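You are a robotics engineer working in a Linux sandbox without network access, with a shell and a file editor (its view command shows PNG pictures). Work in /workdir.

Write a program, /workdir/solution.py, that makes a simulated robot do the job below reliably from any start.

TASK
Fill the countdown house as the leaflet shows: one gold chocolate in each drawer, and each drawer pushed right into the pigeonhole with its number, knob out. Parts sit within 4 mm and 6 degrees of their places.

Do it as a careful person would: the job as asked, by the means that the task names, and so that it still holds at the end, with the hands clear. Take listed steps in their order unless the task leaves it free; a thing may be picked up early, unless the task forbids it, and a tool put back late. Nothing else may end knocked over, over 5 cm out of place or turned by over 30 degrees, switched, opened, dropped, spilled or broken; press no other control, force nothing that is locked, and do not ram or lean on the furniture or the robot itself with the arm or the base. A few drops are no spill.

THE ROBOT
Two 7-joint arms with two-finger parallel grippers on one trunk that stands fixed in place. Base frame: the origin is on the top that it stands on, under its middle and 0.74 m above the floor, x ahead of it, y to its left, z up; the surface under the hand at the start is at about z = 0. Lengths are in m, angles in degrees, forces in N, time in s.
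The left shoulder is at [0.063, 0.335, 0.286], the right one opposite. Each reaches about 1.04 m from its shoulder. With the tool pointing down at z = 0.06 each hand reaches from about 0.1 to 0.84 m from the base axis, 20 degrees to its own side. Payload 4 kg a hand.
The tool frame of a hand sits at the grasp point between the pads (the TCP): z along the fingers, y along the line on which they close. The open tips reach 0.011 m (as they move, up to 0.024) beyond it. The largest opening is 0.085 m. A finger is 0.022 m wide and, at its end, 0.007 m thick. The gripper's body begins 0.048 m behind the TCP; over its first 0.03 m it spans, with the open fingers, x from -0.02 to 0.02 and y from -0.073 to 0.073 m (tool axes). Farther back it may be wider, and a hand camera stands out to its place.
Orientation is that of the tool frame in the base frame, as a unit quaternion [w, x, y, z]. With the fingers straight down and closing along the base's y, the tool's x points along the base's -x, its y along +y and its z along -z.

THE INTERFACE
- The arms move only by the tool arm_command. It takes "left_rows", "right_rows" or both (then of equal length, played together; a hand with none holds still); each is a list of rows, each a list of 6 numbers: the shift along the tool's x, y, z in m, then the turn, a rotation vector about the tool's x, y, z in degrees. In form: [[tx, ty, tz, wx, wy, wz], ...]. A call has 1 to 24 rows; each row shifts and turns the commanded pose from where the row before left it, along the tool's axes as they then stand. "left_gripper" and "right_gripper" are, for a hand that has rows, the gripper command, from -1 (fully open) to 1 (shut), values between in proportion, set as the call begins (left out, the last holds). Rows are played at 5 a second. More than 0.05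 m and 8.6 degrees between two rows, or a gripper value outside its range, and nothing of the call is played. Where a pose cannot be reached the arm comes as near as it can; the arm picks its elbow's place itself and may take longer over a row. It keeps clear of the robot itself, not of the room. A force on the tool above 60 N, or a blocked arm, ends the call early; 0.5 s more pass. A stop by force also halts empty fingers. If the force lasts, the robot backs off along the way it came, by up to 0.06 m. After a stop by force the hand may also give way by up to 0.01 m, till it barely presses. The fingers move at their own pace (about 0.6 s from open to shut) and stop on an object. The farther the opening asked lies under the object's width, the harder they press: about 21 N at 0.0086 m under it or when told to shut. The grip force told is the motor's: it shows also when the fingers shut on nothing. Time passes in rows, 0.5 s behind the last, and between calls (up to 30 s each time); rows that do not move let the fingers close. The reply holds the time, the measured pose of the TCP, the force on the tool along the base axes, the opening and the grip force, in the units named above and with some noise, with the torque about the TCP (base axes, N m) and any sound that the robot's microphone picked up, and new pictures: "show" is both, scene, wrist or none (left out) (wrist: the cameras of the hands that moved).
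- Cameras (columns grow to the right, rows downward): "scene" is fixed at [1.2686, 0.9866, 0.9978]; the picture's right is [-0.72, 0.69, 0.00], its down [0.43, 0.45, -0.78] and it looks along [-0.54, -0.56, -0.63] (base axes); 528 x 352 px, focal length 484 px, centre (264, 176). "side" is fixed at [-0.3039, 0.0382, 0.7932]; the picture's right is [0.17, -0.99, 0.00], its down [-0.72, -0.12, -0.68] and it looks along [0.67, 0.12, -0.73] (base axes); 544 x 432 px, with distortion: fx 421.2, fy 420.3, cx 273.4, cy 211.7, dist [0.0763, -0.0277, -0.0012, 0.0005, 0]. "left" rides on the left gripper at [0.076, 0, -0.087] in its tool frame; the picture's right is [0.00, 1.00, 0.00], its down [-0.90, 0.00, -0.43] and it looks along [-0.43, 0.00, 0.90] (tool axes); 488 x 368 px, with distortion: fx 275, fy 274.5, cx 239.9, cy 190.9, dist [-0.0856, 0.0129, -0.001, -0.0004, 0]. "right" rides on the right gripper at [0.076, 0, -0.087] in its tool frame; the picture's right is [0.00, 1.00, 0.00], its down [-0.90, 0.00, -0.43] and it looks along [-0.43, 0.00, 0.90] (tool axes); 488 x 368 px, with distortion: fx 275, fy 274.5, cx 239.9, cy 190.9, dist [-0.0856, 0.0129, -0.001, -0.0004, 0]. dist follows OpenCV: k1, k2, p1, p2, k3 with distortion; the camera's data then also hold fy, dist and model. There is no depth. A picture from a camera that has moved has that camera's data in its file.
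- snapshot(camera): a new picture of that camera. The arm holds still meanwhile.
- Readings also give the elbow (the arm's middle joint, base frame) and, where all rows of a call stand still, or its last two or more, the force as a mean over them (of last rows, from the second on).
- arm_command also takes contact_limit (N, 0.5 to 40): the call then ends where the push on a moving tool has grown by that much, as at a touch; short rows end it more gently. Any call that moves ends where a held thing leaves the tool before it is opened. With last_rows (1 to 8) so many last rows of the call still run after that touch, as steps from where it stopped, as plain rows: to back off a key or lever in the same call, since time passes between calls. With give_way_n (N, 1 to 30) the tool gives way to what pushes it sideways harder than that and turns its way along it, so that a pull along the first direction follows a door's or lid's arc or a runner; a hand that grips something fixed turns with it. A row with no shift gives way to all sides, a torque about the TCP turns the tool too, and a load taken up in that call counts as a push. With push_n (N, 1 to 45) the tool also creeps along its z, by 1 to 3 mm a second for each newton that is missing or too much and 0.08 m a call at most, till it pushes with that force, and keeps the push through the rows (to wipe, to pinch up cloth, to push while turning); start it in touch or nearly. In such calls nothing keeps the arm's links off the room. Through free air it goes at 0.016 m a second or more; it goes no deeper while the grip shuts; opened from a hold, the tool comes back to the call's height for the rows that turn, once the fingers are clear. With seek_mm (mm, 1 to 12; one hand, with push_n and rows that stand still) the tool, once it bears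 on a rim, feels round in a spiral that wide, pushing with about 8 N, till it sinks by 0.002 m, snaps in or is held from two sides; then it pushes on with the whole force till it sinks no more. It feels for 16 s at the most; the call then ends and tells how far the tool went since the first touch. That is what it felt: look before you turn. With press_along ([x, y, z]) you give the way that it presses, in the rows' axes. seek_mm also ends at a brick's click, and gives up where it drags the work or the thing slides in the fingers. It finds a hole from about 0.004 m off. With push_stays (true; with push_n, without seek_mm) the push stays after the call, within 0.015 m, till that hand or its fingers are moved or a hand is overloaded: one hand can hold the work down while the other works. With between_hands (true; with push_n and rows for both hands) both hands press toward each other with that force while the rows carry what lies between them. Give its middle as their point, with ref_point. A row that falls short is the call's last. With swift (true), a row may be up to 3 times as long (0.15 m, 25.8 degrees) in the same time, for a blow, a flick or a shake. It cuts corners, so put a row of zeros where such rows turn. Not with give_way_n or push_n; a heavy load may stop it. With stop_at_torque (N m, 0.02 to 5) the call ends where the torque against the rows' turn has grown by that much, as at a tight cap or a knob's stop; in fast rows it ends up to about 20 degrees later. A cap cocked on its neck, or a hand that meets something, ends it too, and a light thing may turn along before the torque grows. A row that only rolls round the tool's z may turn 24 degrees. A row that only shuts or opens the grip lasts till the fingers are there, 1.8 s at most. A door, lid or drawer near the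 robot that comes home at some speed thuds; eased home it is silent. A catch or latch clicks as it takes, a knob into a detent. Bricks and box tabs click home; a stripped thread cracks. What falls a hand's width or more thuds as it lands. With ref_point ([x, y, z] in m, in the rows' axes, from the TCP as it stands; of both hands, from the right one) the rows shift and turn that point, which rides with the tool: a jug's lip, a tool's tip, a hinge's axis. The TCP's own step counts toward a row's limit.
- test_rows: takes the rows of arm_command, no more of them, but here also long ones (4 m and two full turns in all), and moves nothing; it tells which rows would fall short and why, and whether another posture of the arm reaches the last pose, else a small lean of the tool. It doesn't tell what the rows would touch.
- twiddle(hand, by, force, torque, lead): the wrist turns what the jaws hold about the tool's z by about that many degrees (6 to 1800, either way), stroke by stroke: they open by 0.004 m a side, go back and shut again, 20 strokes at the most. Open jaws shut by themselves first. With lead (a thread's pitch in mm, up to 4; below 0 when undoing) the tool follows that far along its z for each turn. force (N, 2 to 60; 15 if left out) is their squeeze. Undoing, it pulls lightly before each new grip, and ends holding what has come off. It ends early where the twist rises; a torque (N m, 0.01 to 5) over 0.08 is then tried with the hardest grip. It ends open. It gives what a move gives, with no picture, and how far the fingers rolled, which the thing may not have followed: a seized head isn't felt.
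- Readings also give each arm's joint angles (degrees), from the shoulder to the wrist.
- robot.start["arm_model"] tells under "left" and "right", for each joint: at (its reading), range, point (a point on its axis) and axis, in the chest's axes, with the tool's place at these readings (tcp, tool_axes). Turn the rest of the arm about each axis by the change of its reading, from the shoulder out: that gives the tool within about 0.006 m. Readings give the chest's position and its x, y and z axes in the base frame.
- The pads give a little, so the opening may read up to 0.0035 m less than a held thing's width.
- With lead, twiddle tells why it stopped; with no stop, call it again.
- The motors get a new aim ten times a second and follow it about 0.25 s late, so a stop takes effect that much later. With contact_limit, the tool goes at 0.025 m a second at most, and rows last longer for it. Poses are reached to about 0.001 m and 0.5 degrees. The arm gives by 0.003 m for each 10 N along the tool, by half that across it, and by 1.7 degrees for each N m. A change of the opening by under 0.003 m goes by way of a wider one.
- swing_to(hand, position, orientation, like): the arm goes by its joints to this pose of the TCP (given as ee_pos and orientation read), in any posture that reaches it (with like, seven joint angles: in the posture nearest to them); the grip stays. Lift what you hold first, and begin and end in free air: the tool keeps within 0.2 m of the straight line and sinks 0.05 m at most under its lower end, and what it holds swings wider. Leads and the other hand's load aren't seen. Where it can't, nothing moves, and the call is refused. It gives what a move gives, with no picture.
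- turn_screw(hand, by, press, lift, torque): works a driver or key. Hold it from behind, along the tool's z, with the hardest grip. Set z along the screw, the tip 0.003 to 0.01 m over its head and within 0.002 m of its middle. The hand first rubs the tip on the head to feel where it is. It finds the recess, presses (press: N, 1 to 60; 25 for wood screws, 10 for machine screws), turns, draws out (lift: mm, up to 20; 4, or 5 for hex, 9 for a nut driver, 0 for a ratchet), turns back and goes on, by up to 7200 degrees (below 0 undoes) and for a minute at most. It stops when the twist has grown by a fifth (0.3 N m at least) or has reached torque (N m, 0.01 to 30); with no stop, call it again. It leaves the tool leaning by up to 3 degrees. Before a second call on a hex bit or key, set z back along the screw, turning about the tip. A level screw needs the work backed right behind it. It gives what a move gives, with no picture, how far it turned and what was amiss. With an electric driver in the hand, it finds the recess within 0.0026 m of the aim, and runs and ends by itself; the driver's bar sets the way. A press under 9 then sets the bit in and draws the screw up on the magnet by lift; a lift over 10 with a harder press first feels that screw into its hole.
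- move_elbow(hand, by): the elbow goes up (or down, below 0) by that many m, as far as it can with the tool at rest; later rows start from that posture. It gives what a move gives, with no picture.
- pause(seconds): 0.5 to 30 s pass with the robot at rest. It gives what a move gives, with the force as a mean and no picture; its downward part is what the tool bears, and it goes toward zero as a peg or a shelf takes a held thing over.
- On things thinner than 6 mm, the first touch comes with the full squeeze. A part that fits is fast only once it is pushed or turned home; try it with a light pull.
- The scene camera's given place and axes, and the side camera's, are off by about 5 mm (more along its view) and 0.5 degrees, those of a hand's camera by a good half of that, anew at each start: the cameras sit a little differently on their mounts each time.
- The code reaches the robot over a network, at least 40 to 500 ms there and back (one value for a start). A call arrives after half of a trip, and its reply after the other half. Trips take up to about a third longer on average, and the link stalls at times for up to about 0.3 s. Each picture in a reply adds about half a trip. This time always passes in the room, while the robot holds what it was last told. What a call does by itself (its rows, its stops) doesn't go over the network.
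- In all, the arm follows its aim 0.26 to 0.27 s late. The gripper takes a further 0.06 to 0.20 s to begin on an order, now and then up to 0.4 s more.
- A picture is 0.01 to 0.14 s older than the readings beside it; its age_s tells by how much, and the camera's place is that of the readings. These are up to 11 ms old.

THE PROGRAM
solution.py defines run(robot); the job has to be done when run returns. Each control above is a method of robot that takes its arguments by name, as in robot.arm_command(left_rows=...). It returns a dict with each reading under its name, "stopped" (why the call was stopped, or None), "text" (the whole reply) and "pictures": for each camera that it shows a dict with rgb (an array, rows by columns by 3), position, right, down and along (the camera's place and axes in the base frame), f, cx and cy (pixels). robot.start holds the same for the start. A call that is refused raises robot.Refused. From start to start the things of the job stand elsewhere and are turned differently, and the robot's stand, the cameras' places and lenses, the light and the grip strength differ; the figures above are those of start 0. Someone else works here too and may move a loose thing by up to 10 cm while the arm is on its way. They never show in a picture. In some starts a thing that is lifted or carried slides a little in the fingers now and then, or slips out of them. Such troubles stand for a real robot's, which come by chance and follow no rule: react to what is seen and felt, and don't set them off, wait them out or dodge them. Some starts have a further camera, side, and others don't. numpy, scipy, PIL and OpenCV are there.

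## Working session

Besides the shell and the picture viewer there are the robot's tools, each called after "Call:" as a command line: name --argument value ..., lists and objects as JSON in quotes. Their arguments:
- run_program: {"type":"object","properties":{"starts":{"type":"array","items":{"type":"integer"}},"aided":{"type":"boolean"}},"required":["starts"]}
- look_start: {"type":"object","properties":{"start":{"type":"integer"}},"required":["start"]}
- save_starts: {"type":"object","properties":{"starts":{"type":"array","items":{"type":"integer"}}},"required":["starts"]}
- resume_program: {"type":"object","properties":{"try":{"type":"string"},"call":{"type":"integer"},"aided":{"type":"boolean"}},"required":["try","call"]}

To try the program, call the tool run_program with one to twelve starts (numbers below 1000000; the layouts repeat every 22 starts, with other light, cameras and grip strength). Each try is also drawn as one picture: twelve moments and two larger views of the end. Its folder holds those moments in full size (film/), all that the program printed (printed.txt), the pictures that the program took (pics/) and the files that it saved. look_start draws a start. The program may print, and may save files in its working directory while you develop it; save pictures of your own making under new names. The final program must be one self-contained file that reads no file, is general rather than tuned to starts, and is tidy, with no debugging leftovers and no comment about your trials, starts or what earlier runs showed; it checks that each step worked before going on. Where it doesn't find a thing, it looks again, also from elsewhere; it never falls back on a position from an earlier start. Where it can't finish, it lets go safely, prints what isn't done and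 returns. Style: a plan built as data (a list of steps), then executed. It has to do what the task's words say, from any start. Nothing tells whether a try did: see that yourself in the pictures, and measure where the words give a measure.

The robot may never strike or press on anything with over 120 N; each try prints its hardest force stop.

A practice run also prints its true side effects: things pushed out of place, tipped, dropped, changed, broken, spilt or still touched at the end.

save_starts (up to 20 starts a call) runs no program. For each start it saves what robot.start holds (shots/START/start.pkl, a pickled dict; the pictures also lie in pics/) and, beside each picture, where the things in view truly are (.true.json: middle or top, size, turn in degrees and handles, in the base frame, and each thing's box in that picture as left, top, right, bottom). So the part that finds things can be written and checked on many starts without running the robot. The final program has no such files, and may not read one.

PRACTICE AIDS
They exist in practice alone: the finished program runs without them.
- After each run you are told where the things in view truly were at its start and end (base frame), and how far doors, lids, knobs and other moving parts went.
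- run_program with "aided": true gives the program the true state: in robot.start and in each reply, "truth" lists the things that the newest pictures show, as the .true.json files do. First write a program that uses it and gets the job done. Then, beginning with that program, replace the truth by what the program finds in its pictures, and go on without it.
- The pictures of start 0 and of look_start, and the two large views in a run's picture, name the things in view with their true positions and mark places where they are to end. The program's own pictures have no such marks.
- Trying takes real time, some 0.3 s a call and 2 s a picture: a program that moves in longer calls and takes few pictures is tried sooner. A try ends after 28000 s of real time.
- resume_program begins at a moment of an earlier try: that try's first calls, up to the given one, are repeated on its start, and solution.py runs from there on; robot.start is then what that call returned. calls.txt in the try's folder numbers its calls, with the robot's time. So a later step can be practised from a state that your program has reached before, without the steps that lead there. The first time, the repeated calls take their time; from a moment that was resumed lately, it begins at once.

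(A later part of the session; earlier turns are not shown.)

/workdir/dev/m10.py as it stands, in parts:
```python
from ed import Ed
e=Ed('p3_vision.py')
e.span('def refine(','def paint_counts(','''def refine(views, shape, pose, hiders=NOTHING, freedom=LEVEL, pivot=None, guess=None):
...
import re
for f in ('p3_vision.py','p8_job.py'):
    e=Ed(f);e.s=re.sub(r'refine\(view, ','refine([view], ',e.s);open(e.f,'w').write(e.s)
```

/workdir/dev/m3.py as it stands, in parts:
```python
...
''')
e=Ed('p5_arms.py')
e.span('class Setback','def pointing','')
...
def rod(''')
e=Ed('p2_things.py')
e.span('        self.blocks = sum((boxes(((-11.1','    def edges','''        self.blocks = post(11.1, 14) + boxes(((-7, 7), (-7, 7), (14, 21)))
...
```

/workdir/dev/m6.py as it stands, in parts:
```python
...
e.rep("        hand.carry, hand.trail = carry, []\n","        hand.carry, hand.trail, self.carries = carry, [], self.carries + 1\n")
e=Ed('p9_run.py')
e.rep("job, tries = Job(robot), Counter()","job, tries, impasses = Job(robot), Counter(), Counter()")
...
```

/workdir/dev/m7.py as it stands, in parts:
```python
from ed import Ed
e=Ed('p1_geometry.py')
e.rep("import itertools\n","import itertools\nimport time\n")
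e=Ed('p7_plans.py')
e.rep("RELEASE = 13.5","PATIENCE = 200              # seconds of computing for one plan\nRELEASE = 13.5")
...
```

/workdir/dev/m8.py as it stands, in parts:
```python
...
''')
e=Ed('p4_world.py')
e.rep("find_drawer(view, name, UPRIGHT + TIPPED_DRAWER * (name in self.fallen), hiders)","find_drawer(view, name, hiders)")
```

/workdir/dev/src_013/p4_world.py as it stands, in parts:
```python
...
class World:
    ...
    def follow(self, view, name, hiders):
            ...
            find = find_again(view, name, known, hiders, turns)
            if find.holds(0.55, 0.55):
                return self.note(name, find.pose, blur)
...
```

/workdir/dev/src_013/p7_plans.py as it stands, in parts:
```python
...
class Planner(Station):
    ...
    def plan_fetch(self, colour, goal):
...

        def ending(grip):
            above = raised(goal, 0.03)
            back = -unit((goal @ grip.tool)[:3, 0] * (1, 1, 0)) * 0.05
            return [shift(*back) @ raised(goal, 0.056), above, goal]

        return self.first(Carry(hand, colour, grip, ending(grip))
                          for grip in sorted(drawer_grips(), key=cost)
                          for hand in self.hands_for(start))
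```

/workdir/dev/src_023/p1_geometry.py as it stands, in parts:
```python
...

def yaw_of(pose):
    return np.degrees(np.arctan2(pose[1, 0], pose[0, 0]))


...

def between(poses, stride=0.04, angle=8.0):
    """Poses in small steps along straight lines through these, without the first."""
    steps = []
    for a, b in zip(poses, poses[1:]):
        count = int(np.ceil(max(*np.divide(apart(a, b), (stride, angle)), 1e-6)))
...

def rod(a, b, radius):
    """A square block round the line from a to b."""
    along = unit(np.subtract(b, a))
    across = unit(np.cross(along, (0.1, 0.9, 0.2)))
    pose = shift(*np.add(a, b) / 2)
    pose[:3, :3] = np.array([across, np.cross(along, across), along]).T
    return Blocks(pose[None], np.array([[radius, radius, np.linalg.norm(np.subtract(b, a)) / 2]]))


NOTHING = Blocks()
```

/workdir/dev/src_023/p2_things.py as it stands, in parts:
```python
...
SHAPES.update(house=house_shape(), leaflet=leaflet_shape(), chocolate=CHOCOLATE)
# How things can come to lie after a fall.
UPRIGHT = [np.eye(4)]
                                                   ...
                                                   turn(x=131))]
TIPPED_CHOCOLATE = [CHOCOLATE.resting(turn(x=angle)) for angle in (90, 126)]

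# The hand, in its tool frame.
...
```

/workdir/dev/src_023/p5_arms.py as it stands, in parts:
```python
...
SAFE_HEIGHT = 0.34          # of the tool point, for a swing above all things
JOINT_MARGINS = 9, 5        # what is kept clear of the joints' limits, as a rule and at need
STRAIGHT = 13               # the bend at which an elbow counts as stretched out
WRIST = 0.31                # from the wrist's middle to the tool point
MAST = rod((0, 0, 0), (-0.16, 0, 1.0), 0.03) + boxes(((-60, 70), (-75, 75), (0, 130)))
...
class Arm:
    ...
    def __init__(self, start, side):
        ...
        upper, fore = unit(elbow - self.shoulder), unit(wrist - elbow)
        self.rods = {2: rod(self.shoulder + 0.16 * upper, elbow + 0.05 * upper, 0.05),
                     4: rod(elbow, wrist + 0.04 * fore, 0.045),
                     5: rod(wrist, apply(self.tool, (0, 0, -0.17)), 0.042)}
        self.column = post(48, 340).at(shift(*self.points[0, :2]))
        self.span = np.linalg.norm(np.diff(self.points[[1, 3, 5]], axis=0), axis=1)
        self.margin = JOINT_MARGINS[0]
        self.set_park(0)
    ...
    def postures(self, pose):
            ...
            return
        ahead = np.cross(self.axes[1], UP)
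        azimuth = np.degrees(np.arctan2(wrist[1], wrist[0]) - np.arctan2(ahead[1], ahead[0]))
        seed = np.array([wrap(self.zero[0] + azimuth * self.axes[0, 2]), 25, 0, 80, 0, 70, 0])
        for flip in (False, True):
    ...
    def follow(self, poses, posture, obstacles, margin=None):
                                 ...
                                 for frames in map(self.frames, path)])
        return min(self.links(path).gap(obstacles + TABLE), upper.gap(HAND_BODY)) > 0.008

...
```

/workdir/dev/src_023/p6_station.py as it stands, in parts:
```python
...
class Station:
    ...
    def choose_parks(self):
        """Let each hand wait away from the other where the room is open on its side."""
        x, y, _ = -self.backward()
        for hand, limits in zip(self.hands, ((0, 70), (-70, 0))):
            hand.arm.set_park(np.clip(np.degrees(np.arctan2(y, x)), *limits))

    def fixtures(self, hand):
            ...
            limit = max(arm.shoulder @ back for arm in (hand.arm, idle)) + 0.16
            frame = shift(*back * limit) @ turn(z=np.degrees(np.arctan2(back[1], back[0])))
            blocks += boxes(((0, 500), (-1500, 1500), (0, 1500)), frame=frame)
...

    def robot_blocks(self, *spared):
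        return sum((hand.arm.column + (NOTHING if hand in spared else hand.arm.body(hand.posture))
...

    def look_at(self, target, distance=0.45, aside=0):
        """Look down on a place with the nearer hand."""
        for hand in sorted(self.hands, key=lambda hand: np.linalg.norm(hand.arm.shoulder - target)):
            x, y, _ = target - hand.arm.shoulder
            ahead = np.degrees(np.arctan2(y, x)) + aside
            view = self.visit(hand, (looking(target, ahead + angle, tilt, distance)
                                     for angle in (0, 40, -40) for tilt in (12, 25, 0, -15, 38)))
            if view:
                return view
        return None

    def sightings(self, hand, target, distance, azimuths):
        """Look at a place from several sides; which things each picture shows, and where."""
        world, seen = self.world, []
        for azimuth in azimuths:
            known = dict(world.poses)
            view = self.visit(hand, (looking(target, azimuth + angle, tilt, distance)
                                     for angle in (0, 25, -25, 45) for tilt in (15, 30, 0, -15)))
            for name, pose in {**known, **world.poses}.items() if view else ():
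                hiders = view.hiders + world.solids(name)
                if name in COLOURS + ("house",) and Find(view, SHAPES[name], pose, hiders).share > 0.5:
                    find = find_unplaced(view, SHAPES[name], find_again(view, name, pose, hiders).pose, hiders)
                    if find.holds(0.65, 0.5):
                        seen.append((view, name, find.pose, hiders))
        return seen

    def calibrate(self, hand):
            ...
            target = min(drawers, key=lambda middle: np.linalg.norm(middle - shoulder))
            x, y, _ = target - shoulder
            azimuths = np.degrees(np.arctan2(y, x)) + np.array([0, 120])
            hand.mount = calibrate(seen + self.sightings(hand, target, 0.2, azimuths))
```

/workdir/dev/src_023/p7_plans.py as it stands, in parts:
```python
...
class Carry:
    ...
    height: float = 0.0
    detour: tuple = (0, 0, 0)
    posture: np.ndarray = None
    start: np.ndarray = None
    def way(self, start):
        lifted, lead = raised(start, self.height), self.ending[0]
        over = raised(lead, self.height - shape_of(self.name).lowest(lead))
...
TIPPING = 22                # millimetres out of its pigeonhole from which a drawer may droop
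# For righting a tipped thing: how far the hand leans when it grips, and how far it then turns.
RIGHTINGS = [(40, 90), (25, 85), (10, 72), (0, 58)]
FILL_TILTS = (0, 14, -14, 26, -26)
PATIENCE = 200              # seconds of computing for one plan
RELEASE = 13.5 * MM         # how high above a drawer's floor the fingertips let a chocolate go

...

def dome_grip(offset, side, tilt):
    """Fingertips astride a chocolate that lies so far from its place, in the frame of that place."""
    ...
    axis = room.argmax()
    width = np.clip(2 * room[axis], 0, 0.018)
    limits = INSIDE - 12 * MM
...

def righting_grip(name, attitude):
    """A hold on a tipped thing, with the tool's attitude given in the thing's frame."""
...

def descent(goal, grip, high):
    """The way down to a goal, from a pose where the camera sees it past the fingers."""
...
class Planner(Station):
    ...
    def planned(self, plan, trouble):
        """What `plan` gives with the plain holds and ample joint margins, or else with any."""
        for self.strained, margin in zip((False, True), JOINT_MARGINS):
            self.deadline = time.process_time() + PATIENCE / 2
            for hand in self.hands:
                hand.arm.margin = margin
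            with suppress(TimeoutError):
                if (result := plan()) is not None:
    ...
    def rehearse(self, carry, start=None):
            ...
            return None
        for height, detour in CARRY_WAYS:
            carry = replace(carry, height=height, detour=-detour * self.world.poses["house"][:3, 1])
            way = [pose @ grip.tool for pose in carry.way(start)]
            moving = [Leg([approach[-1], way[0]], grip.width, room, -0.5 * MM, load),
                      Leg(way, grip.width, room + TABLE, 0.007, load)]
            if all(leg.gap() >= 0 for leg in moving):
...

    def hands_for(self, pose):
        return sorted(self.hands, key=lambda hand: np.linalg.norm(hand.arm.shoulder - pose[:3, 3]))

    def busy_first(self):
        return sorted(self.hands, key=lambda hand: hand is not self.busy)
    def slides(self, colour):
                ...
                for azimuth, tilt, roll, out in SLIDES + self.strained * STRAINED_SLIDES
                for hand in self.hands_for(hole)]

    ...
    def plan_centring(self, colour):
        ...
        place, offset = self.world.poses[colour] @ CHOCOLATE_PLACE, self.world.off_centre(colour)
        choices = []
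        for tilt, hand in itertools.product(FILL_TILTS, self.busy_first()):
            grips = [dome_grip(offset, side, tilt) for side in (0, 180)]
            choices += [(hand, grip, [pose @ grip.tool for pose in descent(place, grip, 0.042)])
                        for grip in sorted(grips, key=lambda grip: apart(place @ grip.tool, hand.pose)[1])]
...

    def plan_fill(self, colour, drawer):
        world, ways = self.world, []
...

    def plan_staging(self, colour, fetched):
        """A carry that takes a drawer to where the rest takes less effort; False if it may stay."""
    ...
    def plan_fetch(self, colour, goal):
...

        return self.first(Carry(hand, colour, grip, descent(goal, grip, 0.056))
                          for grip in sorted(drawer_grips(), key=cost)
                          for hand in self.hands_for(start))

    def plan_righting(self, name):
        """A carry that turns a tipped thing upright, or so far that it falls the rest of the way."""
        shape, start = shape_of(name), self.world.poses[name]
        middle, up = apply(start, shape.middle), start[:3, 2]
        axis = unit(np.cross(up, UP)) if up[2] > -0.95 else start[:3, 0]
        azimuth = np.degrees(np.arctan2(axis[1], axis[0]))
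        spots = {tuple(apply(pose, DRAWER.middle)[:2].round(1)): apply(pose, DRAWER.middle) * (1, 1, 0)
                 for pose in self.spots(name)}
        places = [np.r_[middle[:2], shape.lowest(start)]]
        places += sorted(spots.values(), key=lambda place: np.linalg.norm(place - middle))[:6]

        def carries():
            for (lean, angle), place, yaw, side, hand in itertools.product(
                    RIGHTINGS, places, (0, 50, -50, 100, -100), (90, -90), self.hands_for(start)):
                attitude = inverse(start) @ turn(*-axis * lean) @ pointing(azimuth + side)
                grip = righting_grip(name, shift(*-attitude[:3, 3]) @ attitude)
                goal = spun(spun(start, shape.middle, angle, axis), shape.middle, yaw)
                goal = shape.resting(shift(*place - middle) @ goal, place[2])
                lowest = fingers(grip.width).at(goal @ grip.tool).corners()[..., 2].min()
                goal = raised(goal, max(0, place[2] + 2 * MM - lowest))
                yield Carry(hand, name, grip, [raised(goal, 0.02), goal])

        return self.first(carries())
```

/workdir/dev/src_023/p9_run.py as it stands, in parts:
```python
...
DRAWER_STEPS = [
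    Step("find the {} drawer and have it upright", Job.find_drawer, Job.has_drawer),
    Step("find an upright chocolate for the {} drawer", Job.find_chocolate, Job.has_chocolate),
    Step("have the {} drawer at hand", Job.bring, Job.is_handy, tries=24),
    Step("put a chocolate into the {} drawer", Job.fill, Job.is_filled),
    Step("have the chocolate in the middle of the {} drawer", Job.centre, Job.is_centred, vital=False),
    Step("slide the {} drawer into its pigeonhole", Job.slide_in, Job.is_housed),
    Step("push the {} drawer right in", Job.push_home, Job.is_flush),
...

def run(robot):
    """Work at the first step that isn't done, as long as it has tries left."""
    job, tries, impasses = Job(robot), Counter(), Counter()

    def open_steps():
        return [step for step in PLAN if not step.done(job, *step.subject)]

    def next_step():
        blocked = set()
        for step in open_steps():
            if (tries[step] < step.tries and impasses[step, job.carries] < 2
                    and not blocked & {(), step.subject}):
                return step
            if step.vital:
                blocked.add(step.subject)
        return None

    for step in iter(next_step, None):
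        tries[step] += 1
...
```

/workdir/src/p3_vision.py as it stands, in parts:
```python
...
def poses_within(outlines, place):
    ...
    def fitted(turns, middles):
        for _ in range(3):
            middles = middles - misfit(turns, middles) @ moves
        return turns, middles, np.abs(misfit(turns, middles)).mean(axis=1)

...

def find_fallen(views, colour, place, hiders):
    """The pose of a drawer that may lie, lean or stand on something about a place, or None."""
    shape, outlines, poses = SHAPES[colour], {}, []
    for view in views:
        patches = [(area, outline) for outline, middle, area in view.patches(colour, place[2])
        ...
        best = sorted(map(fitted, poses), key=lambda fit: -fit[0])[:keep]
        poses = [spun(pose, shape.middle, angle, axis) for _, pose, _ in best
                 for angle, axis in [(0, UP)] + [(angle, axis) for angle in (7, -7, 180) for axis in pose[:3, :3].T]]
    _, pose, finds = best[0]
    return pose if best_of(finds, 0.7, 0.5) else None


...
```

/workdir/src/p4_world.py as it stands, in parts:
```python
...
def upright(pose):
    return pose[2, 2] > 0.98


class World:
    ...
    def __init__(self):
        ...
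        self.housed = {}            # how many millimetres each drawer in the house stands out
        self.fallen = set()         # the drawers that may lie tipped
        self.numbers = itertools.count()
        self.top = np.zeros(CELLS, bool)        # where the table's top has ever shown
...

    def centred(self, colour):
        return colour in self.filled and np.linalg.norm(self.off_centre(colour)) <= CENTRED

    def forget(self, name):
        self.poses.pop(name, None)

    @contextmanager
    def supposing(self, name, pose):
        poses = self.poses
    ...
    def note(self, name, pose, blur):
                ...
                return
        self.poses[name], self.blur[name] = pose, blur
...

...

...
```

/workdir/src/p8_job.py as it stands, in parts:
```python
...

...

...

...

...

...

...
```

```bash
cd /workdir/dev; cp -r ../src src_m10; cat > m11.py <<'E'
from ed import Ed
e=Ed('p1_geometry.py')
e.rep('''def between(poses, stride=0.04, angle=8.0):
    """Poses in small steps along straight lines through these, without the first."""
    steps = []
''','''def between(poses, stride=0.04):
    """Poses in small steps along straight lines through these, without the first."""
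    steps, angle = [], np.clip(250 * stride, 3, 8)
''')
e.span('def rod(a, b, radius):','NOTHING = Blocks()','''def rod(a, b, radius):
    """An eight-sided block round the line from a to b."""
    along = unit(np.subtract(b, a))
    across = unit(np.cross(along, (0.1, 0.9, 0.2)))
    pose = shift(*a)
    pose[:3, :3] = np.array([across, np.cross(along, across), along]).T
    return post(radius / MM, np.linalg.norm(np.subtract(b, a)) / MM).at(pose)


''')
e=Ed('p5_arms.py')
e.rep("self.shoulder + 0.16 * upper, elbow + 0.05 * upper, 0.05)","self.shoulder + 0.095 * upper, elbow + 0.05 * upper, 0.047)")
e.rep("post(48, 340)","post(48, 330)")
E
PYTHONPATH=. python m11.py; grep -n "between(" ../src/*.py; cat t33.py
```

```text
../src/p1_geometry.py:43:    return np.r_[pose[:3, 3] / MM, turn_between(np.eye(4), pose)]
../src/p1_geometry.py:75:def turn_between(a, b):
../src/p1_geometry.py:82:    return np.linalg.norm(a[:3, 3] - b[:3, 3]), np.linalg.norm(turn_between(a, b))
../src/p1_geometry.py:86:    out = a @ turn(*turn_between(a, b) * part)
../src/p1_geometry.py:109:def between(poses, stride=0.04):
../src/p5_arms.py:32:        steps = self.poses[:1] + between(self.poses, 0.015)
../src/p5_arms.py:134:        for pose in between(poses):
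../src/p5_arms.py:203:        steps = [self.pose] + between([self.pose] + poses, stride)
../src/p5_arms.py:204:        rows = [np.r_[(inverse(a) @ b)[:3, 3], turn_between(a, b)].tolist()
../src/p6_station.py:60:                gap = Leg(between(ways[index], 0.015)[1:], hand.opening, room).gap()
"""least gap between the arm's links and the leaflet / house over logged postures"""
exec(open('/workdir/dev/rp.py').read())
import re
for d in sorted(sum((_g.glob(f'/workdir/runs/{a}*') for a in sys.argv[1:]),[])):
    run=d[14:];j=replay(run,14);W=j.world;out=[]
    for i,l in enumerate(open(d+'/log.txt')):
        m=re.match(r'\s+[\d.]+s cpu \d+ (\w+) \w+ \[[^]]*\] \[([^]]*)\]',l)
        if m:
            h=j.hands[m.group(1)=='right'];q=np.array(m.group(2).split(),float)
            for n in ('leaflet','house'):
                g=h.arm.links([q]).gap(SHAPES[n].blocks.at(W.poses[n]),0.06)
                out.append((round(g*1000),n,i+1,h.side,q.astype(int).tolist()))
    out.sort();print(run,*[o for o in out if o[1]=='leaflet'][:2],[o[0] for o in out if o[1]=='house'][:1])
j=replay('024_start101',45);print(j.world.poses['leaflet'][:3,3],yaw_of(j.world.poses['leaflet']))
import json
for k in (217,218,221,226,232,234,238,247,249):
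    for f in _g.glob(f'/workdir/runs/023_start101/pics/{k:03d}_*.json'): print(f[-16:],json.load(open(f))['position'])
```

```bash
cd /workdir/dev; cat > m12.py <<'E'
from ed import Ed
e=Ed('p1_geometry.py')
e.rep('''def between(poses, stride=0.04):
    """Poses in small steps along straight lines through these, without the first."""
    steps, angle = [], np.clip(250 * stride, 3, 8)
''','''def between(poses, stride=0.04, angle=8.0):
    """Poses in small steps along straight lines through these, without the first."""
    steps = []
''')
e=Ed('p5_arms.py')
e.rep("between([self.pose] + poses, stride)","between([self.pose] + poses, stride, np.clip(300 * stride, 3, 8))")
e.rep('''JOINT_MARGINS = 9, 5        # what is kept clear of the joints' limits, as a rule and at need
''','''JOINT_MARGINS = 9, 5        # what is kept clear of the joints' limits, as a rule and at need
LINK_MARGINS = 0.015, 0.007     # and round the arm's links
''')
e.rep("self.margin = JOINT_MARGINS[0]","self.margin, self.clearance = JOINT_MARGINS[0], LINK_MARGINS[0]")
e.rep("return min(self.links(path).gap(obstacles + TABLE), upper.gap(HAND_BODY)) > 0.008",
      "return self.links(path).gap(obstacles + TABLE) > self.clearance and upper.gap(HAND_BODY) > 0.01")
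e=Ed('p7_plans.py')
e.rep('''        for self.strained, margin in zip((False, True), JOINT_MARGINS):
            self.deadline = time.process_time() + PATIENCE / 2
            for hand in self.hands:
                hand.arm.margin = margin
''','''        for self.strained, *margins in zip((False, True), JOINT_MARGINS, LINK_MARGINS):
            self.deadline = time.process_time() + PATIENCE / 2
            for hand in self.hands:
                hand.arm.margin, hand.arm.clearance = margins
''')
e.rep('''        return self.first(Carry(hand, colour, grip, descent(goal, grip, 0.056))
                          for grip in sorted(drawer_grips(), key=cost)
                          for hand in self.hands_for(start))
''','''        def ending(grip):
            low = descent(goal, grip, 0.02)
            return low if DRAWER.blocks.at(low).gap(others) > 0.01 else descent(goal, grip, 0.056)

        return self.first(Carry(hand, colour, grip, ending(grip))
                          for grip in sorted(drawer_grips(), key=cost)
                          for hand in self.hands_for(start))
''')
e=Ed('p8_job.py')
e.rep('''        hand.move(*[pose @ grip.tool for pose in carry.way(carry.start)], stride=0.025)
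''','''        hand.move(*[pose @ grip.tool for pose in carry.way(carry.start)], stride=self.pace(name))
''')
e.rep('''    def take(self, carry):
''','''    def pace(self, name):
        """The stride to carry a thing at: short where a chocolate could slide about in it."""
        return 0.012 if name in self.world.filled else 0.025

    def take(self, carry):
''')
e.rep("if apart(pose, grasp)[0] > 0.015], 0.025)","if apart(pose, grasp)[0] > 0.015], self.pace(carry.name))")
e.rep("[raised(goal, 0.01)]], stride=0.02)","[raised(goal, 0.01)]], stride=0.012)")
E
PYTHONPATH=. python m12.py; export OMP_NUM_THREADS=1; (python t8.py 0 2 4 6 8 10 12 14 16 18 20 > t8a.txt 2>&1 &) ; (python t8.py 1 3 5 7 9 11 13 15 17 19 > t8b.txt 2>&1 &); sleep 2; ls ../runs | tail -20; cat t31.py; cat t37.py
```

```text
021_start27
021_start32
021_start35
021_start44
021_start60
022_start12
022_start14
022_start15
022_start17
022_start18
022_start20
023_start101
023_start102
023_start103
023_start104
024_start101
024_start102
024_start103
024_start104
025_start101
"""what lay how after each drop"""
exec(open('/workdir/dev/core.py').read())
import re,os
for d in sorted(_g.glob(f'/workdir/runs/{sys.argv[1]}*')):
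    run=d[14:];ls=open(d+'/log.txt').read().split('\n');step='';seen=set()
    for i,l in enumerate(ls):
        if l.startswith('STEP'): step=l.split()[1]
        if l.startswith('DROP'):
            v=[int(m.group(1)) for x in ls[i:i+60] if (m:=re.match(r'\s+view (\d+)',x))][0]
            p=L(run,v);name=l.split()[1]
            odd=[(t['name'].split()[0],[round(c*1000) for c in t['centre']],t['tilt']) for t in p['truth'] if t['tilt']>3 or ('drawer' in t['name'] and 0.023<t['centre'][2] and abs(t['centre'][2]-0.057)>0.003 and t['centre'][2]<0.1)]
            odd=[o for o in odd if str(o) not in seen];seen|={str(o) for o in odd}
            print(run[9:],'v',v,step,name,l[l.index('['):].split()[-1],odd or '')
"""joint free fit on groups of views"""
exec(open('/workdir/dev/core.py').read())
np.set_printoptions(precision=1)
def hid(p,c):
    w=World();w.poses.update(p['world']['poses']);w.housed.update(p['world']['housed']);return w.solids(c)
for d in sorted(_g.glob('/workdir/runs/'+sys.argv[2]+'*')):
    run=d[14:];G={}
    for k in range(12,len(_g.glob(d+'/p*.pkl'))):
        p=L(run,k);v=None
        for t in p['truth']:
            if 'drawer' not in t['name']: continue
            c=t['name'].split()[0]
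            if c in p['world']['housed'] or p['last'][p['cam']+'_grip_force']>2: continue
            if (t['tilt']>3 or t['centre'][2]>0.023)!=(sys.argv[1]=='odd'): continue
            v=v or V(p);v.k=k
            if v.scale(t['centre'])<750 or not v.shows(np.array(t['centre'])+grid((-30,30),(-30,30),(0,))).all(): continue
            g=G.setdefault((c,tuple(t['centre'])),(t,hid(p,c),[]))[2]
            if all(unit(v.eye-t['centre'])@unit(o.eye-t['centre'])<0.97 for o in g): g.append(v)
    for (c,_),(t,H,g) in list(G.items())[::int(sys.argv[3])]:
        g=sorted(g,key=lambda v:-v.scale(t['centre']))
        for vs in [g[i:i+3] for i in range(0,max(1,len(g)-1),2)]:
            t0=time.process_time();T=find_fallen(vs,c,np.r_[np.array(t['centre'][:2])+.005,.024],H)
            s='%s:%s %s sc %.0f true %d/%d'%(run[9:],[v.k for v in vs],c,vs[0].scale(t['centre']),t['tilt'],t['centre'][2]*1000)
            if T is not None: s+=' tilt %.0f low %.1f err %s dyaw %.0f %.1fs'%(tilt_of(T[:3,2]),DRAWER.lowest(T)*1000,(apply(T,(0,.0195,.0205))-t['centre'])*1000,wrap(yaw_of(T)-t['yaw']),time.process_time()-t0)
            print(s,flush=True)
```

```bash
cd /workdir/dev; cat t8a.txt t8b.txt | cut -c1-330; grep -h "^pinch" ../runs/02*/log.txt | awk '{print $2,$3}' | sort -k2 -n | awk '{printf "%.1f/%.0f ",$1,$2}'
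```

```text
0: | Fl50/0/6 Cr0/6 Sl55/6 Pl40 2s | Fl50/0/6 Cr0/6 Sl55/6 Pl20 2s | Cr0/2 Sl35/2 Pl20 1s | Fl3/6/6 Cr0/6 Sl42/2 Pl37 4s | Cr26/2 Sl55/2 Pl20 7s | Fl50/0/2 Cr0/2 Sl55/2 Pl20 5s | Fl50/0/2 Cr0/6 Sl55/2 Pl20 1s | Fl57/3/2 Fl3/4/2 Cr0/6 Sl42/2 Pl42 8s
2: | Fr50/0/6 Cr0/6 Sl35/2 Pl37 3s | Fr50/1/2 Cr0/6 Sl55/6 Pl37 4s | Cr0/6 Sl41/2 Pl37 1s | Fr50/0/6 Cr0/6 Sl55/2 Pl37 2s | Fr50/1/2 Cr0/2 Sr35/2 Pr35 13s | Fr50/1/2 Cr14/2 Sr41/2 Pr42 9s | Fr50/0/2 Cr0/2 Sl55/2 Pl42 1s | Fr50/0/2 Cr0/2 Sl55/2 Pl37 3s
1: | Fr50/1/6 Cr0/6 Sr35/6 Pr37 3s | Fr50/1/6 Cr0/6 Sr35/2 Pr37 2s | Fr50/0/2 Cr0/2 Sl55/2 Pl37 3s | Fr50/1/6 Cr0/6 Sl55/2 Pl37 2s | Cr0/6 Sl47/2 Pl35 1s | Fr50/1/2 Cr0/6 Sl55/2 Pl42 3s | Fr50/0/2 Cr0/2 Sl55/2 Pl42 1s | Fr50/0/2 Cr0/2 Sl55/2 Pl37 1s
3: | Cr0/6 Sr35/6 Pr40 4s | Fr50/0/6 Cr0/6 Sl55/2 Pl40 2s | Cl0/6 Sl42/2 Pl40 1s | Fr50/0/6 Cr0/6 Sl55/2 Pl35 2s | Fl50/0/2 Cr0/2 Sl55/2 Pl45 4s | Fr50/0/2 Cr0/2 Sl55/2 Pl45 3s | Fr50/0/2 Cr0/6 Sl55/2 Pl45 1s | Fr50/0/2 Cr0/6 Sl55/2 Pl35 2s
5: | Fr50/1/6 Cr0/6 Sr35/2 Pr40 3s | Fr57/2/6 Cr0/6 Sr35/2 Pr40 2s | Fr50/1/6 Cr14/2 Sr35/2 Pr40 8s | Fr57/2/6 Cr14/2 Sr35/2 Pr40 2s | Fl50/1/2 Cl0/2 Sl55/2 Pl45 3s | Fr50/1/2 Cr0/6 Sl55/2 Pl45 3s | Fr50/0/2 Cr0/6 Sl55/2 Pl41 2s | Fr50/1/2 Cr14/2 Sr35/2 Pr40 2s
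-0.3/7 1.4/10 10.0/10 0.7/12 3.2/12 3.8/13 3.0/13 0.8/13 1.4/13 3.2/14 6.1/15 6.3/15 6.7/15 3.6/15 4.7/15 6.2/15 1.4/15 3.0/15 -0.2/16 0.3/16 -0.2/16 -0.2/16 0.1/16 2.7/17 -0.2/17 0.6/17 0.3/17 0.1/17 -0.1/18 0.1/18 0.1/18 1.1/18 1.7/18 2.5/18 2.8/18 3.3/18 4.0/18 4.1/18 5.6/18 5.9/18 14.7/19 0.1/20 -0.2/20 -0.2/20 -0.3/20 -0.3/20 -0.7/20 0.0/20 0.1/20 0.3/20 0.6/20 1.0/20 
```

```bash
cd /workdir/dev; cat > m13.py <<'E'
from ed import Ed
e=Ed('p2_things.py')
e.span("# How things can come to lie after a fall.","TIPPED_CHOCOLATE =","")
e.rep("for angle in (90, 126)]\n","for angle in (90, 126)]    # how it can lie\n")

e=Ed('p3_vision.py')
e.rep('''def find_fallen(views, colour, place, hiders):
    """The pose of a drawer that may lie, lean or stand on something about a place, or None."""
    shape, outlines, poses = SHAPES[colour], {}, []
''','''def find_fallen(views, colour, place, hiders, guesses):
    """The pose of a drawer that may lie, lean or stand on something about a place, or None."""
    shape, outlines, poses = SHAPES[colour], {}, list(guesses)
''')
e.rep('''        poses = [spun(pose, shape.middle, angle, axis) for _, pose, _ in best
                 for angle, axis in [(0, UP)] + [(angle, axis) for angle in (7, -7, 180) for axis in pose[:3, :3].T]]
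    _, pose, finds = best[0]
    return pose if best_of(finds, 0.7, 0.5) else None
''','''        poses = [pose for _, pose, _ in best]
        poses += [spun(pose, shape.middle, angle, axis) for pose in poses for angle in (7, -7, 180)
                  for axis in pose[:3, :3].T]
    _, pose, finds = best[0]
    if tilt_of(pose[:3, 2]) < 4 and abs((apply(pose, shape.middle) - shape.middle)[2]) < 3 * MM:
        pose = levelled(pose, shape.middle)
    return pose if best_of(finds, 0.7, 0.5) else None


def find_lying(view, colour, pose, hiders):
    """A drawer that isn't upright, close to where it was last seen."""
    shape = SHAPES[colour]
    guesses = pose, best_move(view, shape, pose, 0.002, 4, hiders)[1]
    return max((Find(view, shape, refine([view], shape, pose, hiders, (4, 4, 1, 1, 1, 2),
                                         shift(*apply(pose, shape.middle)), guess), hiders)
                for guess in guesses), key=lambda find: find.merit)
''')

e=Ed('p4_world.py')
e.rep("    return pose[2, 2] > 0.98\n","    return pose[2, 2] > 0.9999 and pose[2, 3] < 5 * MM\n")
e.rep('''        self.fallen = set()         # the drawers that may lie tipped
''','''        self.lost = {}              # about where each thing is that has been lost from sight
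        self.fallen = set()         # the drawers that may not be standing upright
        self.mishap = False         # whether anything has fallen, so that chocolates may lie tipped
        self.tipped = {}            # whether the chocolate in a drawer was felt to lie so
''')
e.rep('''    def centred(self, colour):
        return colour in self.filled and np.linalg.norm(self.off_centre(colour)) <= CENTRED

    def forget(self, name):
        self.poses.pop(name, None)
''','''    def suspect(self, colour):
        """Whether the chocolate in a drawer isn't known to be upright."""
        return self.tipped.get(colour, self.mishap and colour not in self.housed)

    def centred(self, colour):
        return (colour in self.filled and not self.suspect(colour)
                and np.linalg.norm(self.off_centre(colour)) <= CENTRED)

    def forget(self, name):
        if name in self.poses:
            self.lost[name] = apply(self.poses.pop(name), shape_of(name).middle)

    def forget_contents(self, colour):
        self.filled.pop(colour, None)
        self.tipped.pop(colour, None)
''')
e.rep('''        self.poses[name], self.blur[name] = pose, blur
        if upright(pose) and blur < 0.7 * MM:
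            self.fallen.discard(name)
''','''        self.poses[name], self.blur[name] = pose, blur

    def glimpses(self, view, colour):
        """Places where a picture shows enough of a drawer's colour for it to be there."""
        hiders = view.hiders + self.solids(colour)
        return [place for place in view.blobs(colour, DRAWER.middle[2], 0.0008, 0.008)
                if not hiders.hide(place, view.eye)[0] and self.over_table(shift(*place))]
''')
e.rep('''        if share >= 0.6 and upright(known):
            blur = self.blur_of(view, known)
''','''            blur = self.blur_of(view, known)
            if not upright(known):
                if share > 0.4 and blur < 0.8 * MM:
                    find = find_lying(view, name, known, hiders)
                    self.note(name, find.pose if find.holds(0.5, 0.4) else known, blur)
                return
        if share >= 0.6:
''')
e.rep("find.holds(0.8 if name in self.fallen else 0.55, 0.55)","find.holds(0.55, 0.55)")
e.rep('''            elif contents.empty:
                self.filled.pop(colour, None)
''','''            elif contents.empty:
                self.forget_contents(colour)
''')

e=Ed('p6_station.py')
e.rep('''    def robot_blocks(self, *spared):''','''    def hands_for(self, place):
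        return sorted(self.hands, key=lambda hand: np.linalg.norm(hand.arm.shoulder - place))

    def robot_blocks(self, *spared):''')
e.span("    def look_at(self, target","    def sightings(",'''    def look_at(self, target, distance=0.45, aside=0):
        """Look down on a place with the nearer hand."""
        for hand in self.hands_for(target):
            ahead = azimuth_of(target - hand.arm.shoulder) + aside
            view = self.visit(hand, (looking(target, ahead + angle, tilt, distance)
                                     for angle in (0, 40, -40) for tilt in (12, 25, 0, -15, 38)))
            if view:
                return view
        return None

    def look_about(self, target):
        """Close pictures of a place from up to three sides, past the house and the leaflet."""
        screens, views = self.world.solids(*COLOURS, *self.world.chocolates()), []
        for hand in self.hands_for(target):
            for azimuth in azimuth_of(target - hand.arm.shoulder) + np.array([0, 120, 240]):
                poses = (looking(target, azimuth + angle, tilt, 0.22)
                         for tilt in (38, 22, 5, -15) for angle in (0, 30, -30, 55, -55))
                if view := self.visit(hand, (pose for pose in poses
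                                             if not screens.hide(target, (pose @ CAMERA)[:3, 3])[0])):
                    views.append(view)
            if len(views) > 1:
                break
        return views

''')
e.rep('''        x, y, _ = -self.backward()
        for hand, limits in zip(self.hands, ((0, 70), (-70, 0))):
            hand.arm.set_park(np.clip(np.degrees(np.arctan2(y, x)), *limits))
''','''        for hand, limits in zip(self.hands, ((0, 70), (-70, 0))):
            hand.arm.set_park(np.clip(azimuth_of(-self.backward()), *limits))
''')
e.rep("turn(z=np.degrees(np.arctan2(back[1], back[0])))","turn(z=azimuth_of(back))")
e.rep('''            x, y, _ = target - shoulder
            azimuths = np.degrees(np.arctan2(y, x)) + np.array([0, 120])
''','''            azimuths = azimuth_of(target - shoulder) + np.array([0, 120])
''')
e=Ed('p1_geometry.py')
e.rep('''def yaw_of(pose):
    return np.degrees(np.arctan2(pose[1, 0], pose[0, 0]))
''','''def azimuth_of(direction):
    return np.degrees(np.arctan2(direction[1], direction[0]))


def yaw_of(pose):
    return azimuth_of(pose[:3, 0])
''')
e=Ed('p5_arms.py')
e.rep('''        ahead = np.cross(self.axes[1], UP)
        azimuth = np.degrees(np.arctan2(wrist[1], wrist[0]) - np.arctan2(ahead[1], ahead[0]))
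''','''        azimuth = azimuth_of(wrist) - azimuth_of(np.cross(self.axes[1], UP))
''')

e=Ed('p7_plans.py')
e.rep('''    def hands_for(self, pose):
        return sorted(self.hands, key=lambda hand: np.linalg.norm(hand.arm.shoulder - pose[:3, 3]))

''','')
e.rep("for hand in self.hands_for(hole)]","for hand in self.hands_for(hole[:3, 3])]")
e.rep("                          for hand in self.hands_for(start))\n\n    def plan_righting","                          for hand in self.hands_for(start[:3, 3]))\n\n    def plan_righting")
e.rep('''    detour: tuple = (0, 0, 0)
''','''    aside: tuple = (0, 0, 0)        # how it is drawn away from what it stands against
    detour: tuple = (0, 0, 0)
''')
e.rep("lifted, lead = raised(start, self.height), self.ending[0]","lifted, lead = shift(*self.aside) @ raised(start, self.height), self.ending[0]")
e.span("# For righting a tipped thing","FILL_TILTS",'''# How far the hand leans, away from its camera and toward it, when it sets a tipped thing down.
RIGHTING_TILTS = [(-25, 55), (-15, 40), (0, 15)]
TOPPLING = 40               # the tilt from which a thing surely falls back upright
''')
e.rep('''def dome_grip(offset, side, tilt):''','''def dome_grip(offset, side, tilt, widest):''')
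e.rep("width = np.clip(2 * room[axis], 0, 0.018)","width = np.clip(2 * room[axis], 0, widest)")
e.span("def righting_grip(name","def descent(",'''def righting_grips(name):
    """Holds from all round on a tipped thing, each with the hand's azimuth and tilt in its frame."""
    for azimuth, tilt in itertools.product((90, 270, 0, 180), range(-165, 181, 15)):
        attitude, across = pointing(azimuth, tilt), azimuth % 180 > 0
        inward = attitude[:3, 2] * MM
        if name in COLOURS:
            grips = [Grip.at(DRAWER.middle - inward * short, attitude, DRAWER_WIDTH if across else DRAWER_LENGTH,
                             0.013, 0.009, 0.013, short / 10) for short in (2, 8, 13)]
            grips = [grip for grip in grips if fingers(grip.width + 0.006).at(grip.tool).gap(DRAWER.blocks) > 0.002]
        else:
            grips = [chocolate_grip(attitude, UP * 7 * MM + inward * past) for past in (3, 1) if across]
        yield from ((grip, azimuth, tilt) for grip in grips[:2])


''')
e.rep('''        for height, detour in CARRY_WAYS:
            carry = replace(carry, height=height, detour=-detour * self.world.poses["house"][:3, 1])
            way = [pose @ grip.tool for pose in carry.way(start)]
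            moving = [Leg([approach[-1], way[0]], grip.width, room, -0.5 * MM, load),
''','''        house, lying = self.world.poses["house"], blocks.at(start)
        against = lying.gap(SHAPES["house"].blocks.at(house)) < 0.008
        aside = against * 0.02 * unit((start - house)[:3, 3] * (1, 1, 0))
        for height, detour in CARRY_WAYS:
            carry = replace(carry, height=height, aside=aside, detour=-detour * house[:3, 1])
            way = [pose @ grip.tool for pose in carry.way(start)]
            moving = [Leg([approach[-1], way[0]], grip.width, room, min(lying.gap(room), 0.5 * MM) - MM, load),
''')
e.rep('''        choices = []
        for tilt, hand in itertools.product(FILL_TILTS, self.busy_first()):
            grips = [dome_grip(offset, side, tilt) for side in (0, 180)]
''','''        widest, choices = PROBE if self.world.suspect(colour) else 0.018, []
        for tilt, hand in itertools.product(FILL_TILTS, self.busy_first()):
            grips = [dome_grip(offset, side, tilt, widest) for side in (0, 180)]
''')
e.rep('''RELEASE = 13.5 * MM ''','''PROBE = 12 * MM             # the opening that tells by touch whether a chocolate is upright
RELEASE = 13.5 * MM ''')
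e.rep('''    def plan_fill(self, colour, drawer):''','''    def plan_emptying(self, colour):
        """A way for the fingers into the middle of a drawer, out again, and down to a bare place."""
        place, choices = self.world.poses[colour] @ CHOCOLATE_PLACE, []
        for tilt, spot, hand, side in itertools.product(
                FILL_TILTS[:3], self.bare_places(colour, place[:3, 3]), self.busy_first(), (0, 180)):
            grip = replace(chocolate_grip(pointing(side, tilt), UP * 11 * MM), squeeze=0.0047)
            goal = shift(*spot - place[:3, 3]) @ place
            way = descent(place, grip, 0.05) + [raised(place, 0.05), raised(goal, 0.053), goal]
            choices.append((hand, grip, [pose @ grip.tool for pose in way]))
        return self.first_touch(choices, colour)

    def plan_fill(self, colour, drawer):''')
e.rep("self.bare_places(colour, place[:3, 3])",'self.bare_places("chocolate", place[:3, 3])')
e.rep('''    def plan_staging(self, colour, fetched):''','''    def bare_places(self, name, near):
        """A few bare places, well apart, the nearest to a point first."""
        places = []
        for place in sorted((apply(spot, DRAWER.middle) * (1, 1, 0) for spot in self.spots(name)),
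                            key=lambda place: np.linalg.norm(place - near)):
            if len(places) < 5 and all(np.linalg.norm(place - other) > 0.08 for other in places):
                places.append(place)
        return places

    def plan_staging(self, colour, fetched):''')
e.span("    def plan_righting(self, name):",None,'''    def plan_righting(self, name):
        """A carry that sets a tipped thing upright, or nearly so, or else where it has more room."""
        shape, start, others = shape_of(name), self.world.poses[name], self.world.solids(name)
        middle, choices = apply(start, shape.middle), []
        places, rooms = self.bare_places(name, middle), {hand: self.room(hand, name) for hand in self.hands}
        for (grip, azimuth, tilt), hand in itertools.product(righting_grips(name), self.hands):
            grasp = start @ grip.tool
            if tilt_of(-grasp[:3, 2]) > 60 or not self.serves(hand, start, grip, rooms[hand]):
                continue
            gap = Leg(grip.approach(start), grip.width + grip.play, rooms[hand]).gap()
            for lean in {np.clip(tilt, *limits) for limits in RIGHTING_TILTS} if gap >= 0 else ():
                rest = shape.resting(pointing(azimuth, lean) @ inverse(pointing(azimuth, tilt)))
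                rest = raised(rest, max(0, 2 * MM - fingers(grip.width).at(rest @ grip.tool).corners()[..., 2].min()))
                left = abs(tilt - lean)
                cost = (grip.cost + max(0, 0.004 - gap) / MM + left / 20 + 5 * (left > TOPPLING)
                        + (abs(lean) + tilt_of(-grasp[:3, 2])) / 40)
                choices += [(cost + np.dot(apart(grasp, goal @ grip.tool), (6, 0.012)), hand, grip, goal)
                            for place in places for goal in all_round(place, shape.middle, 45, rest)]
        return self.first(Carry(hand, name, grip, [raised(goal, 0.02), goal])
                          for _, hand, grip, goal in sorted(choices, key=lambda choice: choice[0])
                          if shape.blocks.at(goal).gap(others) > 0.012)


''')

e=Ed('p8_job.py')
e.rep('''    def seek(self, what, found):''','''    def sweep(self, *first):
        """Pictures of the table from one place after another."""
        for aside, place in itertools.product((0, 60), list(first) + SEARCH_PLACES):
            if view := self.look_at(np.r_[place[:2], 0], aside=aside):
                yield view

    def seek(self, what, found):''')
e.span('''        """Look from one place after another till `found` says so."""''',"    def locate(",'''        if not found() and not any(found() for _ in self.sweep()):
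            raise Setback(f"{what} can't be found")

''')
e.rep('''    def sight_house(self, view):''','''    def examine(self, colour):
        """Find a drawer that may have fallen, and see from several sides how it lies."""
        world = self.world
        world.forget(colour)
        for view in self.sweep(*[world.lost[colour]] if colour in world.lost else ()):
            for place in world.glimpses(view, colour)[:2]:
                views = self.look_about(place)
                level = [world.poses[colour]] if colour in world.poses else []
                hiders = world.solids(colour) + self.robot_blocks(*self.hands)
                pose = find_fallen(views, colour, place, hiders, level)
                _log('examined', colour, len(views), len(level), pose is not None and (tilt_of(pose[:3, 2]), apply(pose, (0, .0195, .0205)) * 1000), [(t['centre'], t['tilt']) for t in _T if t['name'].startswith(colour)])
                if pose is not None and not (level and upright(pose) and apart(pose, level[0])[1] < 5):
                    world.poses[colour], world.blur[colour] = pose, MM
                if colour in world.poses:
                    return world.fallen.discard(colour)
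        raise Setback(f"the {colour} drawer can't be found")

    def sight_house(self, view):''')
e.rep('''            find = max((Find(view, shape, refine([view], shape, known, hiders, SNUG, front, guess), hiders)
                        for guess in (known, best_move(view, shape, known, 0.002, 4, hiders)[1])),
                       key=lambda find: find.merit)
''','''            guesses = [known] + [best_move(view, shape, known, step * MM, 4, hiders, plane)[1]
                                 for step in (1, 2) for plane in (front, front @ turn(x=90))]
            find = max((Find(view, shape, refine([view], shape, known, hiders, SNUG, front, guess), hiders)
                        for guess in guesses), key=lambda find: find.merit)
''')
e.span('''        self.world.staged.clear()
        if self.attempt:''','''class Job(Handling):''','''        world = self.world
        world.staged.clear()
        if self.attempt:
            name = self.attempt.name
            self.failures[self.attempt.kind] += 1
            if self.troubles(name) % 2 == 0 or not upright(world.poses.get(name, np.eye(4))):
                world.fallen.add(name)
        for hand in self.hands:
            if hand.carry and hand.holds(hand.carry.grip):
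                self.put_back(hand)
            if lost := hand.carry:
                hand.carry, world.mishap, world.lost[lost.name] = None, True, hand.pose[:3, 3]
                world.forget_contents(lost.name)
                world.fallen.add(lost.name)
            self.rise(hand)
            if lost:
                self.look_at(world.lost[lost.name] * (1, 1, 0), 0.33)
            elif hand is self.busy:
                self.look(hand)


''')
e.rep('''    def recover(self):''','''    def troubles(self, name):
        return sum(count for kind, count in self.failures.items() if kind[0] == name)

    def recover(self):''')
e.span("    def stand_up(self, name):","    def has_chocolate(",'''    def stand_up(self, name):
        world = self.world
        carry = self.planned(lambda: self.plan_righting(name), f"no hand can set {name} upright")
        _log('righting', name, tilt_of(world.poses[name][:3, 2]), tilt_of(carry.ending[-1][:3, 2]), carry.grip.width, carry.height)
        world.mishap = True
        world.forget_contents(name)
        self.set_down(carry)
        world.lost[name] = apply(carry.ending[-1], shape_of(name).middle)
        world.fallen.add(name)
        self.look_at(world.lost[name], 0.24)

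    def find_drawer(self, colour):
        if colour in self.world.fallen or colour not in self.world.poses:
            self.examine(colour)
        if not upright(self.world.poses[colour]):
            self.stand_up(colour)

    def has_drawer(self, colour):
        world = self.world
        return colour in world.housed or (
            colour in world.poses and upright(world.poses[colour]) and colour not in world.fallen)

    def find_chocolate(self, colour):
        world = self.world
        if not world.chocolates():
            self.look_at(world.poses[colour][:3, 3], 0.28)
            self.seek("a chocolate", lambda: colour in world.filled or world.chocolates())
        if not self.has_chocolate(colour):
            self.stand_up(min(world.chocolates(), key=self.troubles))

''')
e.span('''        _log('pinch',''','''    def is_centred(''','''        high = (hand.pose - dome)[2, 3]
        _log('pinch', high * 1000, grip.width * 1000, offset * 1000, _true_offset(colour))
        if world.suspect(colour) and grip.width > 0.8 * PROBE:
            world.tipped[colour] = high > 2.8 * MM
        drawn = np.linalg.norm(offset) > CENTRED / 2 and high < 10 * MM
        if drawn:
            hand.glide([hand.pose], press=3)
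            drag = -offset - unit(offset) * self.lost_motion
            hand.glide([shift(*place[:3, :3] @ drag) @ hand.pose], 0.002, press=3)
        world.filled[colour].doubt = np.inf
        hand.move(raised(hand.pose, 0.045), way[0], stride=0.015)
        self.look(hand)
        if drawn and not world.suspect(colour):
            self.lost_motion = np.clip(self.lost_motion + world.off_centre(colour) @ unit(offset), 0, 4 * MM)
        _log('centred', self.lost_motion * 1000, colour in world.filled and world.off_centre(colour) * 1000, _true_offset(colour))

    def take_out(self, colour):
        """Pinch a tipped chocolate out of its drawer, from the middle, and lay it on the table."""
        world, known = self.world, self.world.poses[colour]
        if np.linalg.norm(world.off_centre(colour)) > 5 * MM:
            return self.centre(colour)
        hand, grip, way, posture = self.planned(lambda: self.plan_emptying(colour),
                                                f"no hand can empty the {colour} drawer")
        self.reach_out(hand, grip, way, posture)
        if not self.is_handy(colour):
            return
        above, low = [world.poses[colour] @ inverse(known) @ pose for pose in way[1:3]]
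        hand.move(above, opening=0.019)
        hand.move(raised(low, 0.03))
        hand.glide([raised(low, 0.012)], 0.003, touch=2)
        hand.grip(0.0247)
        hand.glide([low], 0.002, touch=3)
        hand.grip(grip.width - grip.squeeze)
        _log('pinched', (hand.pose - low)[2, 3] * 1000, hand.opening * 1000, hand.squeeze)
        world.forget_contents(colour)
        hand.glide([above], 0.008)
        if not hand.holds(grip):
            raise Setback(f"the chocolate has stayed in the {colour} drawer")
        goal = way[-1] @ inverse(grip.tool)
        hand.carry, hand.trail = Carry(hand, "chocolate", grip, [goal], start=goal), way[:3:-1]
        self.put_back(hand)
        self.look_at(world.poses[colour][:3, 3], 0.24)

    def is_untipped(self, colour):
        return not self.world.tipped.get(colour)

''')
e.rep('''            del world.filled[colour]
            raise Setback(f"the {colour} drawer is empty")''','''            world.forget_contents(colour)
            raise Setback(f"the {colour} drawer is empty")''')
e.rep('''            del world.housed[colour], world.filled[colour]
''','''            del world.housed[colour]
            hand.carry = carry
''')
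e.rep('''        for _ in range(3):
            hole, tool = self.line_up(carry, tool, view)
''','''        for aside in (0, MM, -MM):
            hole, tool = self.line_up(carry, tool, view)
''')
e.rep("hand.glide([in_hole(hole, out, up) @ tool], stride * MM, touch=3)","hand.glide([in_hole(hole, out, up) @ shift(aside) @ tool], stride * MM, touch=3)")

e=Ed('p9_run.py')
e.rep('''    Step("find the {} drawer and have it upright", Job.find_drawer, Job.has_drawer),
''','''    Step("find the {} drawer and have it upright", Job.find_drawer, Job.has_drawer, tries=16),
''')
e.rep('''    Step("put a chocolate into the {} drawer", Job.fill, Job.is_filled),
''','''    Step("put a chocolate into the {} drawer", Job.fill, Job.is_filled, tries=12),
    Step("have no tipped chocolate in the {} drawer", Job.take_out, Job.is_untipped, vital=False),
''')
e.rep('''    Step("have the chocolate in the middle of the {} drawer", Job.centre, Job.is_centred, vital=False),
''','''    Step("have the chocolate upright in the middle of the {} drawer", Job.centre, Job.is_centred,
         tries=12, vital=False),
''')
e.span('''def run(robot):''','''    for step in iter(''','''def run(robot):
    """Work at the first step that isn't done and has tries left; drawers at an impasse come last."""
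    job, tries, impasses = Job(robot), Counter(), Counter()

    def open_steps():
        return [step for step in PLAN if not step.done(job, *step.subject)]

    def next_step():
        blocked, stuck = set(), {step.subject for (step, _), count in impasses.items() if count >= 2}
        for step in sorted(open_steps(), key=lambda step: (step is PLAN[-1], step.subject in stuck)):
            if (tries[step] < step.tries and impasses[step, job.carries] < 2
                    and not blocked & {(), step.subject}):
                return step
            if step.vital:
                blocked.add(step.subject)
        return None

''')
E
PYTHONPATH=. python m13.py; cat t8a.txt t8b.txt | cut -c1-330 | grep -E '!|NO|^(0|16|13)'; wc -l t8?.txt
```

```text
0: | Fl50/0/6 Cr0/6 Sl55/6 Pl40 2s | Fl50/0/6 Cr0/6 Sl55/6 Pl20 2s | Cr0/2 Sl35/2 Pl20 1s | Fl3/6/6 Cr0/6 Sl42/2 Pl37 4s | Cr26/2 Sl55/2 Pl20 7s | Fl50/0/2 Cr0/2 Sl55/2 Pl20 5s | Fl50/0/2 Cr0/6 Sl55/2 Pl20 1s | Fl57/3/2 Fl3/4/2 Cr0/6 Sl42/2 Pl42 8s
   5 t8a.txt
   6 t8b.txt
  11 total
```

```bash
cd /workdir/dev; cat > m14.py <<'E'
from ed import Ed
e=Ed('p4_world.py')
e.rep('''    @contextmanager
''','''    def note_fall(self, name, place):
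        """Doubt all that was known of a thing that has come down somewhere about a place."""
        self.forget_contents(name)
        self.housed.pop(name, None)
        self.fallen.add(name)
        self.lost[name], self.mishap = place * (1, 1, 0), True

    @contextmanager
''')
e=Ed('p8_job.py')
e.span("                if pose is not None and not (level and upright(pose)","                if colour in world.poses:\n                    return",'''                if pose is not None:
                    world.poses[colour], world.blur[colour] = pose, 1.2 * MM
''')
e.span("            if lost := hand.carry:","            elif hand is self.busy:",'''            lost, hand.carry = hand.carry, None
            if lost:
                world.note_fall(lost.name, hand.pose[:3, 3])
            self.rise(hand)
            if lost:
                self.look_at(world.lost[lost.name], 0.33)
''')
e.span("        world.mishap = True\n        world.forget_contents(name)\n","    def find_drawer(",'''        self.set_down(carry)
        world.note_fall(name, apply(carry.ending[-1], shape_of(name).middle))
        self.look_at(world.lost[name], 0.24)

''')
e.rep('''            del world.housed[colour]
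            hand.carry = carry
''','''            world.note_fall(colour, hole[:3, 3])
''')
e.rep('''        self.leave_inside(hand, grip, lead @ tool)
''','''        world.mishap |= not hand.holds(grip)
        self.leave_inside(hand, grip, lead @ tool)
''')
e.rep('''        above, low = [world.poses[colour] @ inverse(known) @ pose for pose in way[1:3]]
''','''        lead, above, low = [world.poses[colour] @ inverse(known) @ pose for pose in way[:3]]
''')
e.span('''        if not hand.holds(grip):
            raise Setback(f"the chocolate has stayed''',"    def is_untipped(",'''        if not hand.holds(grip):
            hand.move(lead)
            self.look(hand)
            raise Setback(f"the chocolate has stayed in the {colour} drawer")
        over, down = way[-2:]
        hand.carry, hand.trail = Carry(hand, "chocolate", grip, [], start=down @ inverse(grip.tool)), [down, over]
        hand.move(over, raised(down, 0.01), stride=0.02)
        hand.glide([raised(down, -0.004)], 0.002, touch=2)
        self.leave(hand)

''')
e.rep('''        self.gauge(colour, self.look(hand))
        if not self.is_flush(colour):
''','''        if not self.gauge(colour, self.look(hand)) and out <= -ROUGHLY:
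            self.world.note_fall(colour, hole[:3, 3])
        if not self.is_flush(colour):
''')
E
PYTHONPATH=. python m14.py; ps aux | grep t8 | head; cat t8a.txt t8b.txt | cut -c1-330 | grep -E '!|NO|^(16|13)'; wc -l t8?.txt
```

```text
agent     3812  0.0  0.0   4320  2688 ?        S    19:59   0:00 grep t8
   5 t8a.txt
   6 t8b.txt
  11 total
```

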